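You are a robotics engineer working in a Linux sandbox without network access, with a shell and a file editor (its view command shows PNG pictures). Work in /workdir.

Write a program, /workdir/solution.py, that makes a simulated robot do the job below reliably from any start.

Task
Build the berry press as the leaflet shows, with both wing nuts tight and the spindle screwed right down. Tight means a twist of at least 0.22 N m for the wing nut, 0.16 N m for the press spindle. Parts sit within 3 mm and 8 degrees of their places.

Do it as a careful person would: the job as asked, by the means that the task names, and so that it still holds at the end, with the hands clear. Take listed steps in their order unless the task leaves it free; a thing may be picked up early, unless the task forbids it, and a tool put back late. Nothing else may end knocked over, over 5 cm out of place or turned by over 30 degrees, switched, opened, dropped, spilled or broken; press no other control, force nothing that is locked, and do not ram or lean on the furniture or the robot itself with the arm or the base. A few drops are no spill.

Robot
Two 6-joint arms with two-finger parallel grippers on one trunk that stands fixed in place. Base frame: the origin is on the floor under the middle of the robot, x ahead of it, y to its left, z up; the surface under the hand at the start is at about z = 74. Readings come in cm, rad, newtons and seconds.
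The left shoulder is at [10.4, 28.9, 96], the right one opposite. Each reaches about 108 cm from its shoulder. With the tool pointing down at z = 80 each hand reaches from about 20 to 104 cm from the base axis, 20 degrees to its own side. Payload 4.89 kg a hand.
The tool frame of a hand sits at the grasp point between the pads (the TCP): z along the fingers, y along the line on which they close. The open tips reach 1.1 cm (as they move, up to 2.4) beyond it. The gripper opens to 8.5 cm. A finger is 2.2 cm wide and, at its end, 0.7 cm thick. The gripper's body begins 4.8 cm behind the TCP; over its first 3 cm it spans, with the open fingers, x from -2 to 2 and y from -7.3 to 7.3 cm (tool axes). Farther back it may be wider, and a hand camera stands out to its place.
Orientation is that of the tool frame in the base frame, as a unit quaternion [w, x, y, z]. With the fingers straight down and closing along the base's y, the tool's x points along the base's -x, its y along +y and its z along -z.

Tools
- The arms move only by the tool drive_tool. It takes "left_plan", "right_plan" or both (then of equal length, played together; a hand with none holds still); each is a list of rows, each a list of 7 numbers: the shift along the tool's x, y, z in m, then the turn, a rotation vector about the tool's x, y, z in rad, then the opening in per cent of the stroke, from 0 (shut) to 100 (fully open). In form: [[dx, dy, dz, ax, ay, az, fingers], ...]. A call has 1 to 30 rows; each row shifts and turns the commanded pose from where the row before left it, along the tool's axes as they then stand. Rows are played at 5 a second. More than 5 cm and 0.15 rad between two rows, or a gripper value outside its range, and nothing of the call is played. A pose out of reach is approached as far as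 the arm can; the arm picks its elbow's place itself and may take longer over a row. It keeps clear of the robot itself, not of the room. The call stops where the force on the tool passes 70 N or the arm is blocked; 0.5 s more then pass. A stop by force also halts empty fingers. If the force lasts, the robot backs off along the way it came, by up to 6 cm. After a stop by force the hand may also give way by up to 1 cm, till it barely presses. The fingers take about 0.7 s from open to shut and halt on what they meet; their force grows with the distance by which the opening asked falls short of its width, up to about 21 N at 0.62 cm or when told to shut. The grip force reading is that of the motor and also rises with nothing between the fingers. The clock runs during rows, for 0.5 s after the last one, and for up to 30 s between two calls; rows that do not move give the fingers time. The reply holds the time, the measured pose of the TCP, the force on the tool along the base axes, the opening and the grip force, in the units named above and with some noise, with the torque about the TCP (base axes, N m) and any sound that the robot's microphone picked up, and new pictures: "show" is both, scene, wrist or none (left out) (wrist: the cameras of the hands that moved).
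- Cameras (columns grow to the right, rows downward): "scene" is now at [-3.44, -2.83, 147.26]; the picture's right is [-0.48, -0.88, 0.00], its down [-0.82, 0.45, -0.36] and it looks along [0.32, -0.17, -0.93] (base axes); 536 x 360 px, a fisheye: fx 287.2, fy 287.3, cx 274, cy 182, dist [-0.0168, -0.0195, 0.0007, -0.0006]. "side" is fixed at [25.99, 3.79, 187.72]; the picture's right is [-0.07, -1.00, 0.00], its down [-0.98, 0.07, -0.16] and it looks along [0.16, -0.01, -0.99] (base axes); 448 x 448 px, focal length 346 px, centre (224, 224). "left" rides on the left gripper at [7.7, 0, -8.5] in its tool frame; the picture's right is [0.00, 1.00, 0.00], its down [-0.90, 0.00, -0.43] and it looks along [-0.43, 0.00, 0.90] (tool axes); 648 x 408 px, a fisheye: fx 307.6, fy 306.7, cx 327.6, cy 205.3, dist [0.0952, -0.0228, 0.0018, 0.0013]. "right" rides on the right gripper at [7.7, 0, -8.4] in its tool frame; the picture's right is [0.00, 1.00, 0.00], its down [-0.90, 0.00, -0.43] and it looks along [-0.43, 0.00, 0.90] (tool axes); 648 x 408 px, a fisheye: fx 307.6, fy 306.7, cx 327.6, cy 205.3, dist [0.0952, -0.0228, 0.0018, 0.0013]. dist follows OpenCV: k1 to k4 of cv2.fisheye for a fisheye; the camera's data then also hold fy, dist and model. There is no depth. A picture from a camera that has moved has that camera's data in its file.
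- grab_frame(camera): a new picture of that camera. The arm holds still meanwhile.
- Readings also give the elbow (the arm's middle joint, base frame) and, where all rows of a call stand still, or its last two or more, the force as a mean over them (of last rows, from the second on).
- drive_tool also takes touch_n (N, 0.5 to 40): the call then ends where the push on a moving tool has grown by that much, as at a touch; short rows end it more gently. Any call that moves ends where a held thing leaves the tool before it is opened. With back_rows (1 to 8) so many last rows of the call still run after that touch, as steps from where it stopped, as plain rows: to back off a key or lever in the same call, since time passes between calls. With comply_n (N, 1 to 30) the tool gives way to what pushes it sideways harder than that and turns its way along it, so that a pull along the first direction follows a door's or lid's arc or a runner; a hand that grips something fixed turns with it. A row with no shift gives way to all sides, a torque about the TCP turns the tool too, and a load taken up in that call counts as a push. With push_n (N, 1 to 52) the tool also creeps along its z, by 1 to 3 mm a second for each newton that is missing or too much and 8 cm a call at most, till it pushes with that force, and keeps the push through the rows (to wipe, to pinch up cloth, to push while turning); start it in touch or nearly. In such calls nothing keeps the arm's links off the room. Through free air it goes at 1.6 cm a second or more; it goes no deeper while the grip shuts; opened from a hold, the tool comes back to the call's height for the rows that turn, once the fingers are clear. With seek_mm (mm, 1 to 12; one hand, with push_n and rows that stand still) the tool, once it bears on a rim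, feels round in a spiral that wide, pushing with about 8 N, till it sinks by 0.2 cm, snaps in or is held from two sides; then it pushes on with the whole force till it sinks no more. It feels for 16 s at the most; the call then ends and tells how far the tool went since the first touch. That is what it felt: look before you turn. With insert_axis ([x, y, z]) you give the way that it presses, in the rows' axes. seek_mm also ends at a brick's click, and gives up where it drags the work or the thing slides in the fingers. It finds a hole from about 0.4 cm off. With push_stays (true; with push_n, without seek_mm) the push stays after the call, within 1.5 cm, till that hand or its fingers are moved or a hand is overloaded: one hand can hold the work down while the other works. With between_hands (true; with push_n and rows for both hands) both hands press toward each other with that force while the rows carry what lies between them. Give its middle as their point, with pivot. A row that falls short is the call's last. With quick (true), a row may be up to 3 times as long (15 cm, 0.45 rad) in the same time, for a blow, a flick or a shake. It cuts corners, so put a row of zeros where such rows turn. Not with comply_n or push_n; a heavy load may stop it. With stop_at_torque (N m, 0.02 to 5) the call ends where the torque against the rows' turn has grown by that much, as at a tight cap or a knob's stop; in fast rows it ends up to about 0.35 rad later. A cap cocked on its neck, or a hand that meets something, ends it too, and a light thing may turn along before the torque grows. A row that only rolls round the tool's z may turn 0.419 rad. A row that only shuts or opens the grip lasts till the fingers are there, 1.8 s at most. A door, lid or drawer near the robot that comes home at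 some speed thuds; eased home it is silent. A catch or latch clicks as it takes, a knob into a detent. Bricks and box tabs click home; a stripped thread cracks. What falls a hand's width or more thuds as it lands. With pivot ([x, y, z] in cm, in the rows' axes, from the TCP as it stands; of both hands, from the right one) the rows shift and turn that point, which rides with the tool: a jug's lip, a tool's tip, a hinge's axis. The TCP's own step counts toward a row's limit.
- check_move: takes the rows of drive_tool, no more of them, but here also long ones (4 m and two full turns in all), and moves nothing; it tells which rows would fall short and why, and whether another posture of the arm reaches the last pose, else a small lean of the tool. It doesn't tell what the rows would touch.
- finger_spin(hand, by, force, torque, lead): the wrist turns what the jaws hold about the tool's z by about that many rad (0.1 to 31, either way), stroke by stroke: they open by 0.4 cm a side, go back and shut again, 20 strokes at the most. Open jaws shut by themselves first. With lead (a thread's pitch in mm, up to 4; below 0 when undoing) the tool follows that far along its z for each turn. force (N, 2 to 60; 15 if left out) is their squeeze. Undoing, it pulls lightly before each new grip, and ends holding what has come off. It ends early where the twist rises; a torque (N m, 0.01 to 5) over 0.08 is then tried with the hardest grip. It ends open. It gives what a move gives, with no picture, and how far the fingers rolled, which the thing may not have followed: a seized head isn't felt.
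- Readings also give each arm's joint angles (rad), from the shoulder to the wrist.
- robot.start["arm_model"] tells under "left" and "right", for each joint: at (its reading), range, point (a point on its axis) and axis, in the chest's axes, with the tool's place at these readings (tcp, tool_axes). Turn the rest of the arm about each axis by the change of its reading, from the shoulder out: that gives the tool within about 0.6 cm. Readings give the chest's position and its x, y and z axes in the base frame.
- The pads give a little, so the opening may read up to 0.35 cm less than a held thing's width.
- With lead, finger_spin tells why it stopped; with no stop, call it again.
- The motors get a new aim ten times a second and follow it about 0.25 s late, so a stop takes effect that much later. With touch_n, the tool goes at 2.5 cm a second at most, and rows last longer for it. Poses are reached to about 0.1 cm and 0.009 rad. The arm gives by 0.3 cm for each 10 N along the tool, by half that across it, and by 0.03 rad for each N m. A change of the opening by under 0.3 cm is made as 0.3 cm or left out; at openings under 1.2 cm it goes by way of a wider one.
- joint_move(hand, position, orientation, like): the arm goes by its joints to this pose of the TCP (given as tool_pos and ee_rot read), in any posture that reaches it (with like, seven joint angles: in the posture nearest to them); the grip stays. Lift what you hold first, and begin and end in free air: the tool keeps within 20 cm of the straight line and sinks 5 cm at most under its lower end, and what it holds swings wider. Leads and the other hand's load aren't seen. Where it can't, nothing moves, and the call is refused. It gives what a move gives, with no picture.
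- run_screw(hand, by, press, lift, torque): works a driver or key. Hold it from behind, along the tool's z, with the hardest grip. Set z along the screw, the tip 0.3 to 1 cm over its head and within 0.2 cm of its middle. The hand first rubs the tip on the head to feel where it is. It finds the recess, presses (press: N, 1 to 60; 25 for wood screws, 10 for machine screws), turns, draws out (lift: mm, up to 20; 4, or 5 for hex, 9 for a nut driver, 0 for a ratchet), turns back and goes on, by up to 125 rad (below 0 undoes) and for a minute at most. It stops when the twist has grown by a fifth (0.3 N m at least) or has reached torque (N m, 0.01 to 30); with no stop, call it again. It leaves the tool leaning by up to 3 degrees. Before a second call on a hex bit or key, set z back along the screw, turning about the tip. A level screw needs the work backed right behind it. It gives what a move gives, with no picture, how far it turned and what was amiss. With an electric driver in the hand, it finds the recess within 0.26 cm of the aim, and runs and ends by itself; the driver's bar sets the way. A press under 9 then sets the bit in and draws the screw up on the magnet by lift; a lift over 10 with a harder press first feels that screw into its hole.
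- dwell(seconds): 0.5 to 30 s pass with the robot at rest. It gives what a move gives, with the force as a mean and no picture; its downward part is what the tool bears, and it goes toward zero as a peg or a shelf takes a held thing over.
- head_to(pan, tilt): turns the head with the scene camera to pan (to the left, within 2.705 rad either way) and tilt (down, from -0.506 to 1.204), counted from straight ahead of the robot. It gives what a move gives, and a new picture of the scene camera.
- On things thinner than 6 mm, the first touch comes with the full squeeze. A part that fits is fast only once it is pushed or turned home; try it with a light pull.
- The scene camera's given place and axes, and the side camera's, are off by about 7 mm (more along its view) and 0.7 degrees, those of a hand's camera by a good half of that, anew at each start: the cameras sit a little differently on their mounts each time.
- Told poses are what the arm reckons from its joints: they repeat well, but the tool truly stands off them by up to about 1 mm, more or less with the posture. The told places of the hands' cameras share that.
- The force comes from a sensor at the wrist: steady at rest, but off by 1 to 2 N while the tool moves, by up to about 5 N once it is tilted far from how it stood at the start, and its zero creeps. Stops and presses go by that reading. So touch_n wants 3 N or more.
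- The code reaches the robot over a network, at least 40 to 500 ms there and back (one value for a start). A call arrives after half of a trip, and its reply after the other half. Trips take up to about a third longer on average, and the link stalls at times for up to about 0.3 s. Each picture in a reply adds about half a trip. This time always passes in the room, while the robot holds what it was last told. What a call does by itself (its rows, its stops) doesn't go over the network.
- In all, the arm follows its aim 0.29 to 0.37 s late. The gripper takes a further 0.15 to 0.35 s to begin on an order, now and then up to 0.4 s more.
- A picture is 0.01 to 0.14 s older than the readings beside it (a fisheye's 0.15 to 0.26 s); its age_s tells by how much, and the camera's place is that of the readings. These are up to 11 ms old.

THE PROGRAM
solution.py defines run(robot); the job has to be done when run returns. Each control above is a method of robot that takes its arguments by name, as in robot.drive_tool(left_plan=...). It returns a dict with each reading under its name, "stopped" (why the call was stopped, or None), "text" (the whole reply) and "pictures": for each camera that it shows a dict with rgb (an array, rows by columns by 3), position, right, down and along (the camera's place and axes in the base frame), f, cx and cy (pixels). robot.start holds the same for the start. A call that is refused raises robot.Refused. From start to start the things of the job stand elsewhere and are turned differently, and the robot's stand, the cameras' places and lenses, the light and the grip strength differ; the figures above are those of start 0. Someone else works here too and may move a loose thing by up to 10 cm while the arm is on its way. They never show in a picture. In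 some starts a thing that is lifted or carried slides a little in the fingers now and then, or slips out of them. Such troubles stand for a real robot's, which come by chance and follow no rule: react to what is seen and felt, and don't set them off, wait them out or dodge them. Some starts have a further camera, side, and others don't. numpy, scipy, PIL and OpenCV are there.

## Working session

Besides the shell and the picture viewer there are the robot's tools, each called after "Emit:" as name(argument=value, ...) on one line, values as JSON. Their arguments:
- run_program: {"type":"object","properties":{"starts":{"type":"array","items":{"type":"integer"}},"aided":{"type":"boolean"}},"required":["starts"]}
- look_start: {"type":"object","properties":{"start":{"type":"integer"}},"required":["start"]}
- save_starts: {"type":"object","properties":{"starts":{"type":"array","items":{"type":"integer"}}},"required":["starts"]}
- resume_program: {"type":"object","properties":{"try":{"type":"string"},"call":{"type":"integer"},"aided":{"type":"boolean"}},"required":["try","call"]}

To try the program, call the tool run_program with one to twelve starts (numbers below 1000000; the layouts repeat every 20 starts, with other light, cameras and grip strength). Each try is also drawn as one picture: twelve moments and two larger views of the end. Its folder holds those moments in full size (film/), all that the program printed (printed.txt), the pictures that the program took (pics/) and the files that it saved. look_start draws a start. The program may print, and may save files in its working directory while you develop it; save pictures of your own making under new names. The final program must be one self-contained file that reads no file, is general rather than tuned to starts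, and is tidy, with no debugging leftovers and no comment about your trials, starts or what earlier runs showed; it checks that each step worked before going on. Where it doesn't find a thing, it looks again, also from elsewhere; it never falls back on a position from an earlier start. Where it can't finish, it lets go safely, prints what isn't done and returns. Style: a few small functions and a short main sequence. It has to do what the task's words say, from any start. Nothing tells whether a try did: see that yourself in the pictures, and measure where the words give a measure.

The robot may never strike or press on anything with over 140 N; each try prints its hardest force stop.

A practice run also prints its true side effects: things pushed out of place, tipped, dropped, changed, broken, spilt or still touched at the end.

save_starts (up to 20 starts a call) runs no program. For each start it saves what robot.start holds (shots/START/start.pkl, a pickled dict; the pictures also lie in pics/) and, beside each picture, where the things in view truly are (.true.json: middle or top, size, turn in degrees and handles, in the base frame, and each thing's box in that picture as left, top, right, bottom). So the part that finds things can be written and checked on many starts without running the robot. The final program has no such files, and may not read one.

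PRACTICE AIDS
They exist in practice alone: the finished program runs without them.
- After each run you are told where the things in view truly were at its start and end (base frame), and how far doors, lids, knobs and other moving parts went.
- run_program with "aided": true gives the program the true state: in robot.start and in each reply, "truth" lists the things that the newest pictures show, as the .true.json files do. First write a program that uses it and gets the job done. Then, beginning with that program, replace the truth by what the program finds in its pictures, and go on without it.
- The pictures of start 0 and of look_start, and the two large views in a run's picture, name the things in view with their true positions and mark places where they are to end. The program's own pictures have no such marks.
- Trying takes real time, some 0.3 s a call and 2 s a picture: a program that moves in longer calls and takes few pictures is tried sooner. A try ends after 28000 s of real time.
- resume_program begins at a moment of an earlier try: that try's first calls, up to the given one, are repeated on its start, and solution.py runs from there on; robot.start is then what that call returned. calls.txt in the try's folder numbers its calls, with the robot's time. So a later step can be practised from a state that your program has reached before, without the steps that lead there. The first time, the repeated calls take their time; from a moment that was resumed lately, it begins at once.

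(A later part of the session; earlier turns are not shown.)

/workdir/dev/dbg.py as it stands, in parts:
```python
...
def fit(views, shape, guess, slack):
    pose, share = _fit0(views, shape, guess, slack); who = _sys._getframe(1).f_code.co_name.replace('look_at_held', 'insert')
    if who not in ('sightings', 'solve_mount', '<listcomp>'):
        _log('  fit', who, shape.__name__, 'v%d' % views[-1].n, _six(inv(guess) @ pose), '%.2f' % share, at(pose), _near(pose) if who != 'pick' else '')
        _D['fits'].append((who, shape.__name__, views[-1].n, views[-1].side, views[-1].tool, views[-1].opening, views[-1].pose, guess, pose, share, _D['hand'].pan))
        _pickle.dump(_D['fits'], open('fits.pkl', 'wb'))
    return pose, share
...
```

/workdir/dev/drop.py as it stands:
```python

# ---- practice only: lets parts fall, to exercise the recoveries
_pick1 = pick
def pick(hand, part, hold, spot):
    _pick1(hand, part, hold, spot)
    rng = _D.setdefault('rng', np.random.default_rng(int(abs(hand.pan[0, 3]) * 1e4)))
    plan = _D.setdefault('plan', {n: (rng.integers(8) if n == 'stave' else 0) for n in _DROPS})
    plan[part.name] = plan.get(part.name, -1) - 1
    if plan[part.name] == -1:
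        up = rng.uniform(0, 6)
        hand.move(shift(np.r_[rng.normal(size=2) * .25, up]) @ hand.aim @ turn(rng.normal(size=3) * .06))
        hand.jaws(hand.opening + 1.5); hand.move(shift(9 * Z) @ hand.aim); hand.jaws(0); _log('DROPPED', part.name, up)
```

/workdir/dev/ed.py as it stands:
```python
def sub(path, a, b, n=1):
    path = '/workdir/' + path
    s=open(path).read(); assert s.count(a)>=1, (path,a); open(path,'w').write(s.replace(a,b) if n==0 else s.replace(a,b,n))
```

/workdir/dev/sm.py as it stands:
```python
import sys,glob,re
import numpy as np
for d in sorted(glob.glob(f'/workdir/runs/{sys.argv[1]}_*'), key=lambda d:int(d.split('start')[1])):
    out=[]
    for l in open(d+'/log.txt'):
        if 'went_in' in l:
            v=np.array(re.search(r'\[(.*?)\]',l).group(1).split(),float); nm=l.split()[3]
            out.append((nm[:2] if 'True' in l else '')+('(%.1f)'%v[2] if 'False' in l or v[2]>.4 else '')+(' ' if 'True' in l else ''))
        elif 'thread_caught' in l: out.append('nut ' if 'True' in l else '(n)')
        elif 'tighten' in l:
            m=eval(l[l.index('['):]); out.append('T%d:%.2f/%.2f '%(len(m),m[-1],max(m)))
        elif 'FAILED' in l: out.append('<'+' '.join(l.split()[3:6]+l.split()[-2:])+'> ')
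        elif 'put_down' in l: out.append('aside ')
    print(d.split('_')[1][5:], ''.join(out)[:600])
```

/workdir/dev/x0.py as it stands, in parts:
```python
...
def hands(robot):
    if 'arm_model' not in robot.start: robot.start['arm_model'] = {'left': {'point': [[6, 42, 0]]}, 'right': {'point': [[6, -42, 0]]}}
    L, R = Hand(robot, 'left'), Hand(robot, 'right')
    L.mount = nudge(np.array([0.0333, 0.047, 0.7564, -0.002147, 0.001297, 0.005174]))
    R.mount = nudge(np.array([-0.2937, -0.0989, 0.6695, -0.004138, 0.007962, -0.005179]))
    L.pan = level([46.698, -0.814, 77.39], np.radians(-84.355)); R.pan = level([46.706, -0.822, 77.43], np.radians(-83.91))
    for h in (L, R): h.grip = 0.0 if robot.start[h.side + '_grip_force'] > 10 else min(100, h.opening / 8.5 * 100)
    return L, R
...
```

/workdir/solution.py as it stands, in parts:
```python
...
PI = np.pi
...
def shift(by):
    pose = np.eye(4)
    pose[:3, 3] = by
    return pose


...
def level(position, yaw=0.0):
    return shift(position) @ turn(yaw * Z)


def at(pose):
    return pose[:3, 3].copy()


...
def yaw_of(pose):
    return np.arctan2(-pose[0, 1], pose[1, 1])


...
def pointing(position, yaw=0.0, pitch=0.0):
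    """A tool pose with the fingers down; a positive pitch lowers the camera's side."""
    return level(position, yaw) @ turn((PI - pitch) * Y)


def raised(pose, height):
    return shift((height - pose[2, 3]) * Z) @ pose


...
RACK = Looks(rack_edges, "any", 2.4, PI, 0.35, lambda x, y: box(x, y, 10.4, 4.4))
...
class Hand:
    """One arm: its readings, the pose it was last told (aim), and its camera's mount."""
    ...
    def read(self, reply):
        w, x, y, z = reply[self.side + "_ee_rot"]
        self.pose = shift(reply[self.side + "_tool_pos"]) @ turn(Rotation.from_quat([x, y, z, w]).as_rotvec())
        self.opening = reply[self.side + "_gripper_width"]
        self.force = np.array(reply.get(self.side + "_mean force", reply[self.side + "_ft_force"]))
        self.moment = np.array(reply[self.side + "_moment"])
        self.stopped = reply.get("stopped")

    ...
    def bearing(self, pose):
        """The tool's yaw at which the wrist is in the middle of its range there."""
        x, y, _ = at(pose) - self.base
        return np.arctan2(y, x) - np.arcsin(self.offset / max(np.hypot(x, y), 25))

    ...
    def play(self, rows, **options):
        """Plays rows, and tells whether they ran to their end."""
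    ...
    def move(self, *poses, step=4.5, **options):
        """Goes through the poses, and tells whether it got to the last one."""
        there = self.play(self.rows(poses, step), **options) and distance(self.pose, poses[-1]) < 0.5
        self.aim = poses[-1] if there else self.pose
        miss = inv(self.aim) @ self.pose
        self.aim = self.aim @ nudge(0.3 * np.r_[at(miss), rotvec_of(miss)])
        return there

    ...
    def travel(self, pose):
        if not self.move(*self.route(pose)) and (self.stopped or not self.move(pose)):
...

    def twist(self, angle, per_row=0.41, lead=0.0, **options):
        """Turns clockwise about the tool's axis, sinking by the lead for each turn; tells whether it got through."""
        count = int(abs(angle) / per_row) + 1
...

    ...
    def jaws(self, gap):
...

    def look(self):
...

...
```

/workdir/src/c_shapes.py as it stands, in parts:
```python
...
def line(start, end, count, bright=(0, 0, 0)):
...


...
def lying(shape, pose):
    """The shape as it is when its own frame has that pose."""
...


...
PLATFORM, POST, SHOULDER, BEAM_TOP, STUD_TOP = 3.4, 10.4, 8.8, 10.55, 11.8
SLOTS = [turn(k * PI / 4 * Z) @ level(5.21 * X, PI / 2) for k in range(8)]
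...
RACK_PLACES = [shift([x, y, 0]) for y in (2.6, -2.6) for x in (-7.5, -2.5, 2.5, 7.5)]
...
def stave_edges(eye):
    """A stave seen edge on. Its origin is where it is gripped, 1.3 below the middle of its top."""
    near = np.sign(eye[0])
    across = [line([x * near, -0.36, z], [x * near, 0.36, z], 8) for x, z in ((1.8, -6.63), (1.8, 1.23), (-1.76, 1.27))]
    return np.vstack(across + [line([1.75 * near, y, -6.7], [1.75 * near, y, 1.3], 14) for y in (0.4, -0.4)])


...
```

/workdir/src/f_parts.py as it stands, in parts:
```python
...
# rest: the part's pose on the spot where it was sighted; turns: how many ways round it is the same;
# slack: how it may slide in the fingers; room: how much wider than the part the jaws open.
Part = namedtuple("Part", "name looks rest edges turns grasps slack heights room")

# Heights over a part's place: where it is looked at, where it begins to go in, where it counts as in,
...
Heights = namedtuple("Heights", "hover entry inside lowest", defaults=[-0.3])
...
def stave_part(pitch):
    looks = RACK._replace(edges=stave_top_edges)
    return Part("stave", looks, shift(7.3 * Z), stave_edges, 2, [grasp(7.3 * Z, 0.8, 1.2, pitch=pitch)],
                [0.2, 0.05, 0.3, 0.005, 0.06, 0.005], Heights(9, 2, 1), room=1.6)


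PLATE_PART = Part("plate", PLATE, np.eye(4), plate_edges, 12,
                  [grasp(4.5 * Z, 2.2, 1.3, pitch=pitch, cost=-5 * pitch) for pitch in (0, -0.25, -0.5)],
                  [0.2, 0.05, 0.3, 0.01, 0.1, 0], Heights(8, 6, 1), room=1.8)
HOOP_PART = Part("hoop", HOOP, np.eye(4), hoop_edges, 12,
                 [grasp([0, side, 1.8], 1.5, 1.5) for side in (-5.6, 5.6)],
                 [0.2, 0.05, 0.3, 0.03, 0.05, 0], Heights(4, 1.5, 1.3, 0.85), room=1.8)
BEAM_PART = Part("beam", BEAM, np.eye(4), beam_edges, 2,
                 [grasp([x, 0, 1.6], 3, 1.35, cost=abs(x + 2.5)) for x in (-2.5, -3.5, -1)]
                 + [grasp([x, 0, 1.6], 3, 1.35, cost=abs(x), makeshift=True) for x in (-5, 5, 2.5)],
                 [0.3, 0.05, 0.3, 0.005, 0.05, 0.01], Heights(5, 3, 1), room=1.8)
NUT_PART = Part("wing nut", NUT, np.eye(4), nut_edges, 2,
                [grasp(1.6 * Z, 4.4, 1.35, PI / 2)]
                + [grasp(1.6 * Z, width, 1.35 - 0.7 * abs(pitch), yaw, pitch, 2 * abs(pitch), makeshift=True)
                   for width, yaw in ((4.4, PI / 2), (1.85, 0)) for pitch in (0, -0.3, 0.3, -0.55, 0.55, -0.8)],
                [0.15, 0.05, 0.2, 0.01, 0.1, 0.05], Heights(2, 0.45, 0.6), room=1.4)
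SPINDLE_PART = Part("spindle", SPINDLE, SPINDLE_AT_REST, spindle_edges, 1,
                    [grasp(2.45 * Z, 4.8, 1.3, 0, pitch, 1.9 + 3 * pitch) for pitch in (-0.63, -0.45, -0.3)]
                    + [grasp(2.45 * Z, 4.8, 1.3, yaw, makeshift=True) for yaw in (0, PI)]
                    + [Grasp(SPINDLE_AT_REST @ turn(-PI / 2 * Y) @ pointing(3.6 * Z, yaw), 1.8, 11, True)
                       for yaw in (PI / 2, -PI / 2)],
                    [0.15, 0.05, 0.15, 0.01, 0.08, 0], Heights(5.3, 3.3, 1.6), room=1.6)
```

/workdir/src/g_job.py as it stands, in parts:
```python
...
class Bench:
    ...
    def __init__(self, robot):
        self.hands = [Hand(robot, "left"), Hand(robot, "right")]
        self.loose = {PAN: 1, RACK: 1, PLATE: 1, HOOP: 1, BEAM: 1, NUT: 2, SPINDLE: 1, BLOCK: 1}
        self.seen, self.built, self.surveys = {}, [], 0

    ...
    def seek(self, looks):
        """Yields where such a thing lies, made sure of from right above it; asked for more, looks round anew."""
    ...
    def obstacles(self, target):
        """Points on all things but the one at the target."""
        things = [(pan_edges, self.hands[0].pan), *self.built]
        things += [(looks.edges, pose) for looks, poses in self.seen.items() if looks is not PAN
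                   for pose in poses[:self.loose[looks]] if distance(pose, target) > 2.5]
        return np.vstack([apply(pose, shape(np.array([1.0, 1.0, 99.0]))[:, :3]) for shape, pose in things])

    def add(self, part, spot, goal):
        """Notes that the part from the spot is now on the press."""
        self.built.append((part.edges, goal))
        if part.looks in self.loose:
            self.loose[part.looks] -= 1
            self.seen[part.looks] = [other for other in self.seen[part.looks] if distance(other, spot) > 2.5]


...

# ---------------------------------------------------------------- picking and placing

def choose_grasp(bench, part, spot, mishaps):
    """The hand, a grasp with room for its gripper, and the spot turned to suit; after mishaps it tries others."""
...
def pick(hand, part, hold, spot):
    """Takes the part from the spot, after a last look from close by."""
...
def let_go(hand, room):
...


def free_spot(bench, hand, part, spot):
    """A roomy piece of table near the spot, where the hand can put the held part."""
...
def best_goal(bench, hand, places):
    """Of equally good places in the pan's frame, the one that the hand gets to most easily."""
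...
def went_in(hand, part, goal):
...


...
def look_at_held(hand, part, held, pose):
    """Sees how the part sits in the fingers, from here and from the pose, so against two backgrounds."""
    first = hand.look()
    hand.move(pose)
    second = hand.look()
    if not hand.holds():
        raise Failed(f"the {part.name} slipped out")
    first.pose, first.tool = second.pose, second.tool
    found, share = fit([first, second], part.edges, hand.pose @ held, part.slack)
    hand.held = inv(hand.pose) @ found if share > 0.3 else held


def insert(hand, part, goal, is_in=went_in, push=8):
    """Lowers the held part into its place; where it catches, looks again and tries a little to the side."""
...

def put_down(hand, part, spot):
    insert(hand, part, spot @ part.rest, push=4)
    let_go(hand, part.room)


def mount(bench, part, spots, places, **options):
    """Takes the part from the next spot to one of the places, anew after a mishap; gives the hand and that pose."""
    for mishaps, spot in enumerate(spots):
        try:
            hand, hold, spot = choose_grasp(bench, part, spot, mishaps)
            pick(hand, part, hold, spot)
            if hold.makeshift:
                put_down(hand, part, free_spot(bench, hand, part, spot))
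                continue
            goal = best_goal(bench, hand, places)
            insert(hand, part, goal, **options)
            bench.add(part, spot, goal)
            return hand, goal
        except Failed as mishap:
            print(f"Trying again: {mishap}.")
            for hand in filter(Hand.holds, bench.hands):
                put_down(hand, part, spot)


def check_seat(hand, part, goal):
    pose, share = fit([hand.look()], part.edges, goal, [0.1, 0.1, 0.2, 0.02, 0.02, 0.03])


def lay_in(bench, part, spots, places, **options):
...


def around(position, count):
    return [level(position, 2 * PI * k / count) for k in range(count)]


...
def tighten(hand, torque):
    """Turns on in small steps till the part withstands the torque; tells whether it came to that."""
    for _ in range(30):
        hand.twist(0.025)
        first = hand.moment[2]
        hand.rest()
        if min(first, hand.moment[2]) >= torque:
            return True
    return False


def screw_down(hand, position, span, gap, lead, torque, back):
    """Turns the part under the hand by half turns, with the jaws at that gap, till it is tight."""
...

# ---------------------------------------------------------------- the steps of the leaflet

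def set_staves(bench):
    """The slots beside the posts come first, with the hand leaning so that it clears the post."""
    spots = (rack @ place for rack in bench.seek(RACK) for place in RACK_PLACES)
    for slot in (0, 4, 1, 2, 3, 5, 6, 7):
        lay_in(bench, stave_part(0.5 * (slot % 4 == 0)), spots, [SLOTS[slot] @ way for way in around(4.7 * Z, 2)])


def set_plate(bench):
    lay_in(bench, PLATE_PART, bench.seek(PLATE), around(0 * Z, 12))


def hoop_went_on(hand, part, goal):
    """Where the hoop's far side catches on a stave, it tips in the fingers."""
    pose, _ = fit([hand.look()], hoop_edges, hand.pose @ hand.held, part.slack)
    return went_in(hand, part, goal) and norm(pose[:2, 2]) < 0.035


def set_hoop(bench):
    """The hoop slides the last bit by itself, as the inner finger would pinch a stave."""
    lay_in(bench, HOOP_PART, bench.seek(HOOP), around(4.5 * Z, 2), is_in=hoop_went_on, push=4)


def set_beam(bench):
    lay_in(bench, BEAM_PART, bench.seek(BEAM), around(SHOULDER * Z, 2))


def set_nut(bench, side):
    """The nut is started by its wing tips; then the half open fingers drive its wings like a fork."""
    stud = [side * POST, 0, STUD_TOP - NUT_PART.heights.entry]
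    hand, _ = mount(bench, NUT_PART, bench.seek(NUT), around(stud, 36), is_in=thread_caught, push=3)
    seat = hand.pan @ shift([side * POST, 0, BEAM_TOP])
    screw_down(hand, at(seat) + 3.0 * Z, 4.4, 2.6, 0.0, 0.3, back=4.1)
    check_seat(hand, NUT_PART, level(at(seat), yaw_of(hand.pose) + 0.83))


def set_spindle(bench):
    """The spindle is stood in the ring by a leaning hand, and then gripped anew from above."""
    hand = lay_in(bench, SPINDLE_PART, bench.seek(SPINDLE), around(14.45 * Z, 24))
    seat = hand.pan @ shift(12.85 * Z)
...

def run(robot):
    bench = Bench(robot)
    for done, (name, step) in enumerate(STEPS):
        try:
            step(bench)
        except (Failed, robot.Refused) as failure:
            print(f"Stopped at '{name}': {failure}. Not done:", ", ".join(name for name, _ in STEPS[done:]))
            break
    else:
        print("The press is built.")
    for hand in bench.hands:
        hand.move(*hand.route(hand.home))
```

```bash
cd /workdir && python - <<'E'
exec(open('dev/ed.py').read())
sub('src/c_shapes.py','''    across = [line([x * near, -0.36, z], [x * near, 0.36, z], 8) for x, z in ((1.8, -6.63), (1.8, 1.23), (-1.76, 1.27))]
    return np.vstack(across + [''','''    ends = [line([x * near, -0.3, z], [x * near, 0.3, z], 8) for x, z in ((1.76, -6.63), (-1.76, 1.27))]
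    return np.vstack(ends + [''')
sub('src/f_parts.py','''# slack: how it may slide in the fingers; room: how much wider than the part the jaws open.
Part = namedtuple("Part", "name looks rest edges turns grasps slack heights room")
''','''# slack: how it may slide in the fingers; room: how much wider than the part the jaws open;
# tint: a mix of the colour channels in which its outline stands out while it is held.
Part = namedtuple("Part", "name looks rest edges turns grasps slack heights room tint", defaults=[np.eye(3)])
WARMTH = np.outer([1, 0, -0.85], [1, 1, 1])
''')
sub('src/f_parts.py','''[0.2, 0.05, 0.3, 0.005, 0.06, 0.005], Heights(9, 2, 1), room=1.6)''','''[0.15, 0.05, 0.4, 0.005, 0.04, 0.005], Heights(9, 2, 1), room=1.6, tint=WARMTH)''')
sub('src/g_job.py','''    first.pose, first.tool = second.pose, second.tool
''','''    for view in (first, second):
        view.pose, view.tool, view.smooth = second.pose, second.tool, np.maximum(view.smooth @ part.tint, 0) + 0.004
''')
s=open('src/g_job.py').read()
a=s.index('def mount(bench'); b=s.index('def around(')
s=s[:a]+'''def check_seat(bench, hand, part, place):
    """Makes sure, from close by and from above, that the part sits in its place on the press."""
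    views = [hand.look(), follow_press(bench, hand)]
    for some in (views[:1], views[1:], views):
        pose, share = fit(some, part.edges, hand.pan @ place, [0.1, 0.1, 0.2, 0.02, 0.02, 0.03])


def mount(bench, part, spots, places, put_in):
    """Takes the part from the next spot and puts it in one of the places; after a mishap it begins anew."""
    for mishaps, spot in enumerate(spots):
        try:
            hand, hold, spot = choose_grasp(bench, part, spot, mishaps)
            pick(hand, part, hold, spot)
            if hold.makeshift:
                put_down(hand, part, free_spot(bench, hand, part, spot))
                continue
            place = inv(hand.pan) @ put_in(hand, part, best_goal(bench, hand, places))
            check_seat(bench, hand, part, place)
            return bench.add(part, spot, place)
        except Failed as mishap:
            print(f"Trying again: {mishap}.")
            for hand in filter(Hand.holds, bench.hands):
                put_down(hand, part, spot)
                follow_press(bench, hand)


'''+s[b:]
a=s.index('def put_down(')
s=s[:a]+'''def lay_in(hand, part, goal, **options):
    insert(hand, part, goal, **options)
    let_go(hand, 0.7 * part.room)
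    return goal


def put_down(hand, part, spot):
    lay_in(hand, part, spot @ part.rest, push=4)


'''+s[s.index('def check_seat('):]
a=s.index('# ---------------------------------------------------------------- the steps of the leaflet'); b=s.index('def run(robot)')
s=s[:a]+'''# ---------------------------------------------------------------- the steps of the leaflet

def set_staves(bench):
    """The slots beside the posts come first, with the hand leaning so that it clears the post."""
    spots = (rack @ place for rack in bench.seek(RACK) for place in RACK_PLACES)
    for slot in (0, 4, 1, 2, 3, 5, 6, 7):
        mount(bench, stave_part(0.5 * (slot % 4 == 0)), spots, SLOTS[slot] @ around(4.7 * Z, 2), lay_in)


def hoop_went_on(hand, part, goal):
    """Where the hoop's far side catches on a stave, it tips in the fingers."""
    pose, _ = fit([hand.look()], hoop_edges, hand.pose @ hand.held, part.slack)
    return went_in(hand, part, goal) and norm(pose[:2, 2]) < 0.035


def slip_hoop_on(hand, part, goal):
    """The hoop slides the last bit by itself, as the inner finger would pinch a stave."""
    return lay_in(hand, part, goal, is_in=hoop_went_on, push=4)


def screw_nut_on(hand, part, goal):
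    """The nut is started by its wing tips; then the half open fingers drive its wings like a fork."""
    insert(hand, part, goal, is_in=thread_caught, push=3)
    seat = at(raised(goal, hand.pan[2, 3] + BEAM_TOP))
    screw_down(hand, seat + 3.0 * Z, 4.4, 2.6, 0.0, 0.29, back=4.1)
    return level(seat, yaw_of(hand.pose) + 0.83)


def screw_spindle_in(hand, part, goal):
    """The spindle is stood in the ring by a leaning hand, and then gripped anew from above."""
    seat = shift(-1.6 * Z) @ lay_in(hand, part, goal)
    hand.move(pointing(at(seat) + 8 * Z, hand.bearing(seat) + 1.6))
    screw_down(hand, at(seat) + 1.4 * Z, 4.8, 0.0, 0.4, 0.25, back=0.0)
    return seat


def step(part, position, ways, put_in):
    return lambda bench: mount(bench, part, bench.seek(part.looks), around(position, ways), put_in)


STEPS = [("finding the pan", measure_pan), ("staves", set_staves),
         ("plate", step(PLATE_PART, 0 * Z, 12, lay_in)),
         ("hoop", step(HOOP_PART, 4.5 * Z, 2, slip_hoop_on)),
         ("beam", step(BEAM_PART, SHOULDER * Z, 2, lay_in)),
         ("first wing nut", step(NUT_PART, [POST, 0, STUD_TOP - NUT_PART.heights.entry], 36, screw_nut_on)),
         ("second wing nut", step(NUT_PART, [-POST, 0, STUD_TOP - NUT_PART.heights.entry], 36, screw_nut_on)),
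         ("spindle", step(SPINDLE_PART, 14.45 * Z, 24, screw_spindle_in))]


'''+s[b:]
s=s.replace('''    return [level(position, 2 * PI * k / count) for k in range(count)]''','''    return np.array([level(position, 2 * PI * k / count) for k in range(count)])''')
s=s.replace('''        things = [(pan_edges, self.hands[0].pan), *self.built]
''','''        things = [(shape, self.hands[0].pan @ place) for shape, place in self.built]
''')
s=s.replace('self.seen, self.built, self.surveys = {}, [], 0','self.seen, self.built, self.surveys = {}, [(pan_edges, np.eye(4))], 0')
s=s.replace('''    def add(self, part, spot, goal):
        """Notes that the part from the spot is now on the press."""
        self.built.append((part.edges, goal))''','''    def frame_edges(self, eye):
        """The edges of those parts of the press that have no play."""
        return np.vstack([lying(shape, place)(eye) for shape, place in self.built if shape in (pan_edges, beam_edges)])

    def add(self, part, spot, place):
        """Notes that the part from the spot is now on the press."""
        self.built.append((part.edges, place))''')
s=s.replace('''# ---------------------------------------------------------------- picking and placing''','''def follow_press(bench, hand):
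    """Looks at the press from above and, if it has shifted, notes its new pose; gives the view."""
    hand.travel(level(at(hand.pan), hand.bearing(hand.pan)) @ pointing([3, 0, 24]))
    view = hand.look()
    _, unmoved = fit([view], bench.frame_edges, hand.pan, [0.03, 0.03, 0.05, 0, 0, 0.002])
    pose, share = fit([view], bench.frame_edges, hand.pan, [1, 1, 0.05, 0, 0, 0.1])
    way = raised(pose, hand.pan[2, 3]) @ inv(hand.pan)
    if share > max(0.3, 1.5 * unmoved):
        for each in bench.hands:
            each.pan = way @ each.pan
    return view


# ---------------------------------------------------------------- picking and placing''')
s=s.replace('''    for done, (name, step) in enumerate(STEPS):
        try:
            step(bench)''','''    for done, (name, do) in enumerate(STEPS):
        try:
            do(bench)''')
open('src/g_job.py','w').write(s)
E
(cat src/*.py dev/dbg.py dev/drop.py; echo "_DROPS = ['plate', 'hoop', 'beam', 'wing nut', 'spindle']") > solution.py && python -c "import solution" && python -m pyflakes <(cat src/*.py) 2>&1 | head
```

```text
python3.13: No module named pyflakes
```

Emit:
run_program(starts=[60,61,62,63,66,68,69,73], aided=true)

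```text
start 60: the program ran to its end; ended at 1373 s after 748 calls; force stops 0; side effects: none; picture: runs/022_start60/film.png
truly, at the start (base frame, cm): press pan middle [45.4, -0.9, 81.6], turned -84.0 degrees; pressing plate middle [28.0, 23.0, 76.8], turned -179.0 degrees; oak stave middle [45.5, 38.2, 78.6], turned -75.0 degrees; oak stave middle [46.8, 33.4, 78.6], turned -75.0 degrees; oak stave middle [48.1, 28.6, 78.6], turned -75.0 degrees; oak stave middle [49.4, 23.7, 78.6], turned -75.0 degrees; oak stave middle [50.5, 39.6, 78.6], turned -75.0 degrees; oak stave middle [51.8, 34.8, 78.6], turned -75.0 degrees; oak stave middle [53.1, 29.9, 78.6], turned -75.0 degrees; oak stave middle [54.4, 25.1, 78.6], turned -75.0 degrees; steel hoop middle [54.2, -29.4, 74.9], turned -101.0 degrees; press beam middle [23.7, -1.0, 75.1], turned 112.0 degrees; wing nut middle [25.6, -22.4, 75.1], turned -66.0 degrees; wing nut middle [33.9, -30.0, 75.1], turned -133.0 degrees; press spindle middle [27.4, -44.9, 75.6], turned -175.0 degrees; press leaflet middle [73.0, 6.0, 87.3], turned -94.0 degrees
truly, at the end (base frame, cm): press pan middle [45.4, -1.0, 81.6], turned -84.0 degrees; pressing plate middle [46.6, -0.9, 80.2], turned 127.0 degrees; oak stave middle [41.6, -1.4, 79.4], turned -84.0 degrees; oak stave middle [42.7, 2.4, 79.4], turned 51.0 degrees; oak stave middle [47.3, -6.0, 79.4], turned 6.0 degrees; oak stave middle [46.2, 4.4, 79.4], turned 6.0 degrees; oak stave middle [49.9, 3.2, 79.4], turned -39.0 degrees; oak stave middle [51.8, -0.3, 79.4], turned -85.0 degrees; oak stave middle [50.7, -4.1, 79.4], turned 51.0 degrees; oak stave middle [43.4, -4.9, 79.4], turned -39.0 degrees; steel hoop middle [46.7, -0.8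, 82.8], turned -1.0 degrees; press beam middle [46.7, -0.7, 87.3], turned 96.0 degrees; wing nut middle [47.8, -11.2, 89.1], turned -118.0 degrees; wing nut middle [45.6, 9.5, 89.1], turned -79.0 degrees; press spindle middle [46.7, -0.7, 87.3], turned -106.0 degrees; spindle block middle [42.0, -36.0, 76.8], turned -90.0 degrees
Trying again: the plate is no longer where it was.
Trying again: the plate slipped out.
Trying again: the hoop slipped out.
Trying again: the beam slipped out.
Trying again: the wing nut slipped out.
Trying again: the spindle slipped out.
The press is built.

start 61: the program ran to its end; ended at 1708 s after 811 calls; force stops 0; side effects: none; picture: runs/022_start61/film.png
truly, at the start (base frame, cm): press pan middle [46.8, -7.6, 81.6], turned -84.0 degrees; pressing plate middle [35.7, 27.2, 76.8], turned -123.0 degrees; oak stave middle [48.6, 26.2, 78.6], turned -70.0 degrees; oak stave middle [50.3, 21.5, 78.6], turned -70.0 degrees; oak stave middle [52.0, 16.8, 78.6], turned -70.0 degrees; oak stave middle [53.7, 12.1, 78.6], turned -70.0 degrees; oak stave middle [53.5, 28.0, 78.6], turned -70.0 degrees; oak stave middle [55.2, 23.3, 78.6], turned -70.0 degrees; oak stave middle [56.9, 18.6, 78.6], turned -70.0 degrees; oak stave middle [58.6, 13.9, 78.6], turned -70.0 degrees; steel hoop middle [46.6, -31.9, 74.9], turned 117.0 degrees; press beam middle [25.7, 3.3, 75.1], turned 76.0 degrees; wing nut middle [33.1, -32.5, 75.1], turned -66.0 degrees; wing nut middle [28.4, -35.6, 75.1], turned -98.0 degrees; press spindle middle [46.4, -50.2, 75.6], turned 2.0 degrees; press leaflet middle [75.3, -3.7, 87.3], turned -90.0 degrees
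truly, at the end (base frame, cm): press pan middle [46.8, -7.6, 81.6], turned -84.0 degrees; pressing plate middle [48.0, -7.4, 80.2], turned -144.0 degrees; oak stave middle [42.9, -8.0, 79.4], turned -84.0 degrees; oak stave middle [44.1, -4.1, 79.4], turned 51.0 degrees; oak stave middle [48.7, -12.6, 79.4], turned 6.0 degrees; oak stave middle [47.6, -2.3, 79.4], turned 6.0 degrees; oak stave middle [51.4, -3.3, 79.4], turned -39.0 degrees; oak stave middle [53.2, -6.9, 79.4], turned -85.0 degrees; oak stave middle [52.1, -10.7, 79.4], turned 51.0 degrees; oak stave middle [44.8, -11.5, 79.4], turned -39.0 degrees; steel hoop middle [48.1, -7.4, 82.8], turned 177.0 degrees; press beam middle [48.1, -7.4, 87.3], turned 96.0 degrees; wing nut middle [47.0, 2.9, 89.1], turned 66.0 degrees; wing nut middle [49.1, -17.8, 89.1], turned -152.0 degrees; press spindle middle [46.4, -50.2, 75.6], turned 2.0 degrees; spindle block middle [45.1, -45.8, 76.8], turned -59.0 degrees
Trying again: the plate slipped out.
Trying again: the hoop is no longer where it was.
Trying again: the hoop slipped out.
Trying again: the beam slipped out.
Trying again: the wing nut is no longer where it was.
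Trying again: the wing nut slipped out.
Trying again: there is no room to grip the spindle.
Trying again: there is no room to grip the spindle.
Trying again: there is no room to grip the spindle.
Trying again: the spindle is no longer where it was.
Trying again: the spindle is no longer where it was.
Trying again: there is no room to grip the spindle.
Stopped at 'spindle': there is no such part to be seen and taken. Not done: spindle

start 62: the program ran to its end; ended at 1231 s after 667 calls; force stops 0; side effects: none; picture: runs/022_start62/film.png
truly, at the start (base frame, cm): press pan middle [45.7, -1.3, 81.6], turned -94.0 degrees; pressing plate middle [29.1, 24.3, 76.8], turned -70.0 degrees; oak stave middle [42.3, 33.8, 78.6], turned -98.0 degrees; oak stave middle [41.6, 28.8, 78.6], turned -98.0 degrees; oak stave middle [40.9, 23.9, 78.6], turned -98.0 degrees; oak stave middle [40.2, 18.9, 78.6], turned -98.0 degrees; oak stave middle [47.5, 33.0, 78.6], turned -98.0 degrees; oak stave middle [46.8, 28.1, 78.6], turned -98.0 degrees; oak stave middle [46.0, 23.1, 78.6], turned -98.0 degrees; oak stave middle [45.3, 18.2, 78.6], turned -98.0 degrees; steel hoop middle [45.8, -27.9, 74.9], turned -97.0 degrees; press beam middle [25.5, -1.5, 75.1], turned -106.0 degrees; wing nut middle [27.9, -23.5, 75.1], turned -62.0 degrees; wing nut middle [23.5, -34.4, 75.1], turned -59.0 degrees; press spindle middle [54.5, -46.5, 75.6], turned -134.0 degrees; press leaflet middle [75.0, -17.3, 87.3], turned -93.0 degrees
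truly, at the end (base frame, cm): press pan middle [45.7, -1.3, 81.6], turned -94.0 degrees; pressing plate middle [46.9, -1.4, 80.2], turned -103.0 degrees; oak stave middle [41.8, -1.1, 79.4], turned 87.0 degrees; oak stave middle [43.5, 2.5, 79.4], turned -139.0 degrees; oak stave middle [46.7, -6.6, 79.4], turned 176.0 degrees; oak stave middle [47.3, 3.8, 79.4], turned -3.0 degrees; oak stave middle [50.9, 2.1, 79.4], turned 132.0 degrees; oak stave middle [52.2, -1.8, 79.4], turned 87.0 degrees; oak stave middle [50.4, -5.3, 79.4], turned -138.0 degrees; oak stave middle [43.1, -4.8, 79.4], turned -48.0 degrees; steel hoop middle [47.0, -1.3, 82.8], turned -8.0 degrees; press beam middle [47.0, -1.3, 87.3], turned -94.0 degrees; wing nut middle [25.7, -25.9, 74.9], turned -14.0 degrees; wing nut middle [47.6, 9.0, 89.1], turned 99.0 degrees; press spindle middle [54.5, -46.5, 75.6], turned -134.0 degrees; spindle block middle [42.0, -41.0, 76.8], turned -90.0 degrees
Trying again: the plate slipped out.
Trying again: the hoop slipped out.
Trying again: the beam slipped out.
Trying again: the wing nut slipped out.
Trying again: the wing nut is no longer where it was.
Stopped at 'second wing nut': there is no such part to be seen and taken. Not done: second wing nut, spindle

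start 63: the program ran to its end; ended at 893 s after 545 calls; force stops 0; side effects: none; picture: runs/022_start63/film.png
truly, at the start (base frame, cm): press pan middle [47.7, -8.8, 81.6], turned -175.0 degrees; pressing plate middle [35.8, 24.7, 76.8], turned -129.0 degrees; oak stave middle [50.1, 30.1, 78.6], turned -76.0 degrees; oak stave middle [51.3, 25.3, 78.6], turned -76.0 degrees; oak stave middle [52.5, 20.4, 78.6], turned -76.0 degrees; oak stave middle [53.7, 15.6, 78.6], turned -76.0 degrees; oak stave middle [55.1, 31.4, 78.6], turned -76.0 degrees; oak stave middle [56.4, 26.5, 78.6], turned -76.0 degrees; oak stave middle [57.6, 21.7, 78.6], turned -76.0 degrees; oak stave middle [58.8, 16.8, 78.6], turned -76.0 degrees; steel hoop middle [54.3, -33.8, 74.9], turned -177.0 degrees; press beam middle [31.1, -12.0, 75.1], turned -87.0 degrees; wing nut middle [41.4, -29.8, 75.1], turned 161.0 degrees; wing nut middle [41.9, -35.2, 75.1], turned 134.0 degrees; press spindle middle [62.5, -48.6, 75.6], turned -134.0 degrees; stave rack middle [54.4, 23.5, 75.2], turned -76.0 degrees
truly, at the end (base frame, cm): press pan middle [47.7, -8.8, 81.6], turned -175.0 degrees; pressing plate middle [47.7, -10.0, 80.2], turned -159.0 degrees; oak stave middle [47.4, -4.8, 79.4], turned 5.0 degrees; oak stave middle [51.2, -6.1, 79.4], turned -40.0 degrees; oak stave middle [42.7, -10.5, 79.4], turned -85.0 degrees; oak stave middle [53.0, -9.6, 79.4], turned -85.0 degrees; oak stave middle [51.8, -13.4, 79.4], turned -130.0 degrees; oak stave middle [48.3, -15.2, 79.4], turned 5.0 degrees; oak stave middle [44.6, -14.0, 79.4], turned -39.0 degrees; oak stave middle [43.9, -6.7, 79.4], turned 50.0 degrees; steel hoop middle [47.9, -9.9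, 82.8], turned -174.0 degrees; press beam middle [47.9, -10.0, 87.3], turned -175.0 degrees; wing nut middle [40.5, -33.1, 74.9], turned -178.0 degrees; wing nut middle [42.9, -32.1, 75.1], turned 141.0 degrees; press spindle middle [62.5, -48.6, 75.6], turned -134.0 degrees; spindle block middle [47.0, -46.0, 76.8], turned -90.0 degrees
Trying again: the plate slipped out.
Trying again: the hoop slipped out.
Trying again: the beam slipped out.
Trying again: the wing nut slipped out.
Trying again: the wing nut is no longer where it was.
Trying again: the wing nut is no longer where it was.
Trying again: the wing nut is no longer where it was.
Trying again: the wing nut is no longer where it was.
Stopped at 'first wing nut': there is no such part to be seen and taken. Not done: first wing nut, second wing nut, spindle

start 66: the program ran to its end; ended at 1195 s after 704 calls; force stops 0; side effects: none; picture: runs/022_start66/film.png
truly, at the start (base frame, cm): press pan middle [59.1, -7.2, 81.6], turned -4.0 degrees; pressing plate middle [52.1, 13.8, 76.8], turned 116.0 degrees; oak stave middle [68.3, 28.3, 78.6], turned -103.0 degrees; oak stave middle [67.2, 23.5, 78.6], turned -103.0 degrees; oak stave middle [66.1, 18.6, 78.6], turned -103.0 degrees; oak stave middle [65.1, 13.7, 78.6], turned -103.0 degrees; oak stave middle [73.4, 27.2, 78.6], turned -103.0 degrees; oak stave middle [72.3, 22.3, 78.6], turned -103.0 degrees; oak stave middle [71.2, 17.4, 78.6], turned -103.0 degrees; oak stave middle [70.1, 12.6, 78.6], turned -103.0 degrees; steel hoop middle [58.2, -29.8, 74.9], turned -65.0 degrees; press beam middle [39.5, -5.7, 75.1], turned -92.0 degrees; wing nut middle [44.1, -26.3, 75.1], turned 99.0 degrees; wing nut middle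 [38.6, -28.4, 75.1], turned 158.0 degrees; press spindle middle [42.6, -42.8, 75.6], turned 60.0 degrees; stave rack middle [69.2, 20.5, 75.2], turned -103.0 degrees
truly, at the end (base frame, cm): press pan middle [59.1, -7.2, 81.6], turned -4.0 degrees; pressing plate middle [59.2, -6.1, 80.2], turned 59.0 degrees; oak stave middle [58.9, -11.1, 79.4], turned 176.0 degrees; oak stave middle [55.3, -9.4, 79.4], turned 131.0 degrees; oak stave middle [64.4, -6.3, 79.4], turned 86.0 degrees; oak stave middle [54.0, -5.6, 79.4], turned -94.0 degrees; oak stave middle [55.8, -2.1, 79.4], turned -139.0 degrees; oak stave middle [59.5, -0.8, 79.4], turned 176.0 degrees; oak stave middle [63.1, -2.5, 79.4], turned 131.0 degrees; oak stave middle [62.6, -9.9, 79.4], turned 41.0 degrees; steel hoop middle [59.2, -5.8, 82.8], turned -66.0 degrees; press beam middle [59.2, -6.0, 87.3], turned -4.0 degrees; wing nut middle [48.1, -26.0, 74.9], turned 64.0 degrees; wing nut middle [48.8, -5.3, 89.1], turned -96.0 degrees; press spindle middle [42.6, -42.8, 75.6], turned 60.0 degrees; spindle block middle [57.0, -46.0, 76.8], turned -90.0 degrees
Trying again: the plate slipped out.
Trying again: the left hand was stopped or lost its load on the way.
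Trying again: the hoop slipped out.
Trying again: the beam slipped out.
Trying again: the wing nut slipped out.
Trying again: the fingers missed the wing nut.
Stopped at 'second wing nut': there is no such part to be seen and taken. Not done: second wing nut, spindle

start 68: the program ran to its end; ended at 758 s after 402 calls; force stops 0; side effects: none; picture: runs/022_start68/film.png
truly, at the start (base frame, cm): press pan middle [42.5, -7.2, 81.6], turned -95.0 degrees; pressing plate middle [38.7, 14.9, 76.8], turned 89.0 degrees; oak stave middle [53.4, 30.6, 78.6], turned -112.0 degrees; oak stave middle [51.6, 26.0, 78.6], turned -112.0 degrees; oak stave middle [49.7, 21.3, 78.6], turned -112.0 degrees; oak stave middle [47.8, 16.7, 78.6], turned -112.0 degrees; oak stave middle [58.2, 28.7, 78.6], turned -112.0 degrees; oak stave middle [56.4, 24.0, 78.6], turned -112.0 degrees; oak stave middle [54.5, 19.4, 78.6], turned -112.0 degrees; oak stave middle [52.6, 14.8, 78.6], turned -112.0 degrees; steel hoop middle [49.5, -32.5, 74.9], turned 84.0 degrees; press beam middle [26.8, -7.9, 75.1], turned -99.0 degrees; wing nut middle [34.7, -33.2, 75.1], turned -169.0 degrees; wing nut middle [24.4, -32.5, 75.1], turned 13.0 degrees; press spindle middle [35.7, -52.0, 75.6], turned -171.0 degrees; press leaflet middle [71.4, -16.7, 87.3], turned -87.0 degrees
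truly, at the end (base frame, cm): press pan middle [42.5, -7.2, 81.6], turned -95.0 degrees; pressing plate middle [43.7, -7.2, 80.2], turned 82.0 degrees; oak stave middle [38.6, -6.8, 79.4], turned 85.0 degrees; oak stave middle [40.4, -3.3, 79.4], turned -140.0 degrees; oak stave middle [43.3, -12.5, 79.4], turned 175.0 degrees; oak stave middle [44.2, -2.1, 79.4], turned -5.0 degrees; oak stave middle [47.7, -3.9, 79.4], turned 130.0 degrees; oak stave middle [48.9, -7.7, 79.4], turned 85.0 degrees; oak stave middle [47.1, -11.3, 79.4], turned -140.0 degrees; oak stave middle [39.7, -10.6, 79.4], turned 130.0 degrees; steel hoop middle [43.7, -7.2, 82.8], turned 160.0 degrees; press beam middle [24.1, -6.8, 75.5], turned -107.0 degrees; wing nut middle [34.7, -33.2, 75.1], turned -169.0 degrees; wing nut middle [24.4, -32.5, 75.1], turned 13.0 degrees; press spindle middle [35.7, -52.0, 75.6], turned -171.0 degrees; spindle block middle [42.0, -46.0, 76.8], turned -90.0 degrees
Trying again: the plate slipped out.
Trying again: the hoop slipped out.
Trying again: the beam slipped out.
Stopped at 'beam': there is no such part to be seen and taken. Not done: beam, first wing nut, second wing nut, spindle

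start 69: the program ran to its end; ended at 677 s after 428 calls; force stops 0; side effects: none; picture: runs/022_start69/film.png
truly, at the start (base frame, cm): press pan middle [50.3, -9.7, 81.6], turned 72.0 degrees; pressing plate middle [35.1, 21.4, 76.8], turned -143.0 degrees; oak stave middle [51.0, 22.3, 78.6], turned -58.0 degrees; oak stave middle [53.6, 18.0, 78.6], turned -58.0 degrees; oak stave middle [56.2, 13.8, 78.6], turned -58.0 degrees; oak stave middle [58.9, 9.5, 78.6], turned -58.0 degrees; oak stave middle [55.4, 25.0, 78.6], turned -58.0 degrees; oak stave middle [58.1, 20.8, 78.6], turned -58.0 degrees; oak stave middle [60.7, 16.5, 78.6], turned -58.0 degrees; oak stave middle [63.3, 12.2, 78.6], turned -58.0 degrees; steel hoop middle [47.7, -33.6, 74.9], turned 84.0 degrees; press beam middle [31.7, 1.5, 75.1], turned 96.0 degrees; wing nut middle [36.8, -28.4, 75.1], turned -59.0 degrees; wing nut middle [28.3, -27.3, 75.1], turned -52.0 degrees; press spindle middle [56.3, -54.1, 75.6], turned -108.0 degrees; stave rack middle [57.1, 17.3, 75.2], turned -58.0 degrees
truly, at the end (base frame, cm): press pan middle [50.3, -9.7, 81.6], turned 72.0 degrees; pressing plate middle [49.0, -9.3, 80.2], turned 175.0 degrees; oak stave middle [44.2, -7.6, 79.4], turned -108.0 degrees; oak stave middle [46.8, -4.6, 79.4], turned 27.0 degrees; oak stave middle [47.4, -14.3, 79.4], turned -18.0 degrees; oak stave middle [50.7, -4.4, 79.4], turned -18.0 degrees; oak stave middle [53.7, -6.9, 79.4], turned -63.0 degrees; oak stave middle [54.0, -11.0, 79.4], turned -109.0 degrees; oak stave middle [51.4, -13.9, 79.4], turned 26.0 degrees; oak stave middle [44.4, -11.6, 79.4], turned -64.0 degrees; steel hoop middle [49.1, -9.3, 82.8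], turned 128.0 degrees; press beam middle [29.1, 1.1, 75.5], turned 100.0 degrees; wing nut middle [36.8, -28.4, 75.1], turned -59.0 degrees; wing nut middle [28.3, -27.3, 75.1], turned -52.0 degrees; press spindle middle [56.3, -54.1, 75.6], turned -108.0 degrees; spindle block middle [55.5, -47.8, 76.8], turned -67.0 degrees
Trying again: the plate slipped out.
Trying again: the hoop slipped out.
Trying again: the hoop slipped out.
Trying again: the beam slipped out.
Stopped at 'beam': there is no such part to be seen and taken. Not done: beam, first wing nut, second wing nut, spindle

start 73: the program ran to its end; ended at 1097 s after 584 calls; force stops 0; side effects: none; picture: runs/022_start73/film.png
truly, at the start (base frame, cm): press pan middle [56.7, -7.6, 81.6], turned -5.0 degrees; pressing plate middle [37.1, 9.7, 76.8], turned 104.0 degrees; oak stave middle [59.5, 28.0, 78.6], turned -115.0 degrees; oak stave middle [57.4, 23.4, 78.6], turned -115.0 degrees; oak stave middle [55.3, 18.9, 78.6], turned -115.0 degrees; oak stave middle [53.2, 14.4, 78.6], turned -115.0 degrees; oak stave middle [64.2, 25.8, 78.6], turned -115.0 degrees; oak stave middle [62.1, 21.3, 78.6], turned -115.0 degrees; oak stave middle [60.0, 16.7, 78.6], turned -115.0 degrees; oak stave middle [57.9, 12.2, 78.6], turned -115.0 degrees; steel hoop middle [50.2, -30.3, 74.9], turned -178.0 degrees; press beam middle [36.4, -9.9, 75.1], turned 71.0 degrees; wing nut middle [37.8, -35.8, 75.1], turned 40.0 degrees; wing nut middle [41.1, -46.1, 75.1], turned 145.0 degrees; press spindle middle [52.9, -48.0, 75.8], turned 144.0 degrees; stave rack middle [58.7, 20.1, 75.2], turned -115.0 degrees
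truly, at the end (base frame, cm): press pan middle [56.7, -7.6, 81.6], turned -5.0 degrees; pressing plate middle [56.8, -6.3, 80.2], turned 98.0 degrees; oak stave middle [56.3, -11.6, 79.4], turned 175.0 degrees; oak stave middle [52.8, -9.7, 79.4], turned 131.0 degrees; oak stave middle [62.0, -6.8, 79.4], turned 86.0 degrees; oak stave middle [51.6, -6.0, 79.4], turned 85.0 degrees; oak stave middle [53.4, -2.4, 79.4], turned -140.0 degrees; oak stave middle [57.3, -1.2, 79.4], turned 176.0 degrees; oak stave middle [60.7, -3.0, 79.4], turned 131.0 degrees; oak stave middle [60.1, -10.4, 79.4], turned -139.0 degrees; steel hoop middle [56.8, -6.4, 82.8], turned 171.0 degrees; press beam middle [56.7, -6.4, 86.9], turned -5.0 degrees; wing nut middle [37.6, -39.4, 74.9], turned -6.0 degrees; wing nut middle [46.4, -5.5, 89.1], turned 93.0 degrees; press spindle middle [52.9, -48.0, 75.8], turned 144.0 degrees; spindle block middle [57.8, -47.0, 76.8], turned -94.0 degrees
Trying again: the plate slipped out.
Trying again: the hoop slipped out.
Trying again: the beam slipped out.
Trying again: the wing nut slipped out.
Trying again: the wing nut is no longer where it was.
Stopped at 'second wing nut': there is no such part to be seen and taken. Not done: second wing nut, spindle
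```

```bash
cd /workdir && grep -B4 -A3 "left the tool" runs/022_start66/log.txt | cut -c1-170 | head -24; echo; grep -B3 -A2 "left the tool" runs/022_start69/log.txt | cut -c1-170 | head -30; grep -h "T nut" runs/022_start{62,63,66,73}/log.txt | grep "74.9" | head -3; python dev/sm.py 022
```

```text
 379.6 sightings #235 BLOCK v73 [[57.0, -46.1, 0.1], [23.1, -42.9, -0.0], [22.8, -28.3, -0.0], [23.0, -34.3, -0.2], [23.1, -1.7, 0.1]]
 394.7 sightings #240 PLATE v74 [[52.4, 14.1, -0.0]]
 398.5   fit pick plate_edges v75 [-0.01  0.04 -0.05  0.    0.    0.  ] 0.84 [52.43 14.18 74.02] 
 404.3 pick #246 ('plate', 'left', 2.16, 0.0)
 406.2    #248 ['heard: thud', 'stopped in row 6 (left hand): the held thing left the tool; the commanded pose is now the measured one']
 406.2 insert FAILED the left hand was stopped or lost its load on the way #248
 419.6 sightings #257 PAN v79 [[59.2, -6.0, 176.5]]
 419.6 sightings #257 RACK v79 [[69.2, 20.4, 77.7], [29.0, -67.0, 90.0]]
--
 808.4    force [ 0.11 -0.02 -3.41]
 810.6    force [ 0.04  0.03 -6.61]
 811.5 thread_caught #511 True [  -0.07    0.04    0.07   -0.08   -1.88 -136.35]
 985.3    #571 ['stopped in row 10 (right hand): the torque grew by the amount asked; the commanded pose is now the measured on']
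1027.4    #607 ['stopped in row 2 (right hand): the held thing left the tool; the commanded pose is now the measured one']
1034.5    #612 ['stopped in row 1 (right hand): the held thing left the tool; the commanded pose is now the measured one']
1036.1    #613 ['stopped in row 2 (right hand): the held thing left the tool; the commanded pose is now the measured one']
1037.8    #614 ['stopped in row 1 (right hand): the held thing left the tool; the commanded pose is now the measured one']
1039.3    #615 ['stopped in row 2 (right hand): the held thing left the tool; the commanded pose is now the measured one']
1040.7    #616 ['stopped in row 1 (right hand): the held thing left the tool; the commanded pose is now the measured one']
1042.6    #617 ['stopped in row 2 (right hand): the held thing left the tool; the commanded pose is now the measured one']
1044.2    #618 ['stopped in row 1 (right hand): the held thing left the tool; the commanded pose is now the measured one']
1046.0    #619 ['stopped in row 2 (right hand): the held thing left the tool; the commanded pose is now the measured one']
1046.0 tighten #619 True [-0.01, 0.03, 0.0, 0.0, 0.0, -0.01, -0.01, 0.0, 0.06, 0.0, 0.0, -0.01, 0.01, -0.01, -0.01, 0.04, 0.12, -0.01, 0.1, 0.45, 0.19, 0.24, 0.28, 0.41]
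1049.0 screw_down #621 

 430.4 sightings #288 BLOCK v87 [[55.5, -47.8, 22.9], [22.0, -29.4, -0.2], [22.0, -24.9, 0.1], [22.3, 5.4, -0.9]]
 441.0 sightings #292 HOOP v88 [[47.7, -33.5, 0.0]]
 444.4   fit pick hoop_edges v89 [-0.04 -0.01  0.02  0.    0.    0.  ] 0.98 [ 47.67 -33.53  74.02] 
 450.3    #298 ['stopped in row 4 (right hand): the held thing left the tool; the commanded pose is now the measured one']
 450.3 pick #298 ('hoop', 'right', 0.0, 0.0)
 455.5 insert FAILED the hoop slipped out #303
60 st st st st st st st st <the plate is was #214> <the plate slipped out #243> pl <the hoop slipped out #295> ho(0.8) <the beam slipped out #347> be <the wing nut out #398> nut T21:0.68/0.68 nut T8:0.28/0.28 <the spindle slipped out #655> sp T8:0.25/0.25 
61 st (2.0)st st st st st st st <the plate slipped out #232> pl <the hoop is was #273> <the hoop slipped out #302> ho(0.9) <the beam slipped out #355> be <the wing nut was #395> <the wing nut out #418> <the wing nut out #418> nut T16:0.53/0.53 wi aside nut T28:0.63/0.83 <there is no spindle #731> <there is no spindle #745> <there is no spindle #759> <the spindle is was #777> <the spindle is was #795> <there is no spindle #809> <there is no taken #809> 
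62 st (2.0)st st st st st (1.2)(1.2)(2.0)(1.2)st st <the plate slipped out #256> pl <the hoop slipped out #308> ho(0.9) <the beam slipped out #360> be <the wing nut out #411> wi aside nut T22:0.71/0.90 <the wing nut was #649> <there is no taken #665> 
63 st st st st st st st st <the plate slipped out #226> pl <the hoop slipped out #278> ho(0.8) <the beam slipped out #330> be <the wing nut out #381> <the wing nut was #389> <the wing nut was #407> <the wing nut was #429> <the wing nut was #452> (0.8)(0.8)(0.6)(0.9)wi(0.6) aside wi aside <there is no taken #543> 
66 st st st st st st st st <the plate slipped out #226> <the left hand way #248> pl <the hoop slipped out #300> ho(0.9) <the beam slipped out #352> (3.3)be <the wing nut out #409> <the fingers missed nut #419> (n)(n)(n)nut T24:0.41/0.45 <there is no taken #702> 
68 st st st st st st st st <the plate slipped out #226> pl <the hoop slipped out #278> ho(1.1) <the beam slipped out #330> <there is no taken #400> 
69 st st st st st st st st <the plate slipped out #226> pl <the hoop slipped out #278> <the hoop slipped out #303> ho(0.9) <the beam slipped out #356> <there is no taken #426> 
73 st st st st st st st st <the plate slipped out #226> pl <the hoop slipped out #278> ho(0.9) <the beam slipped out #330> be <the wing nut out #381> nut T17:0.44/0.44 <the wing nut was #582> <there is no taken #582> 
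```

```bash
cd /workdir && python - <<'E'
exec(open('dev/ed.py').read())
sub('src/g_job.py','''    """Turns on in small steps till the part withstands the torque; tells whether it came to that."""
''','''    """Grips firmly and turns on in small steps till the part withstands the torque; tells whether it does."""
    if hand.gap > 0:
        hand.twist(-0.25)
        hand.jaws(0)
''')
E
cat src/*.py dev/x10.py > solution.py
```

```text
(no output)
```

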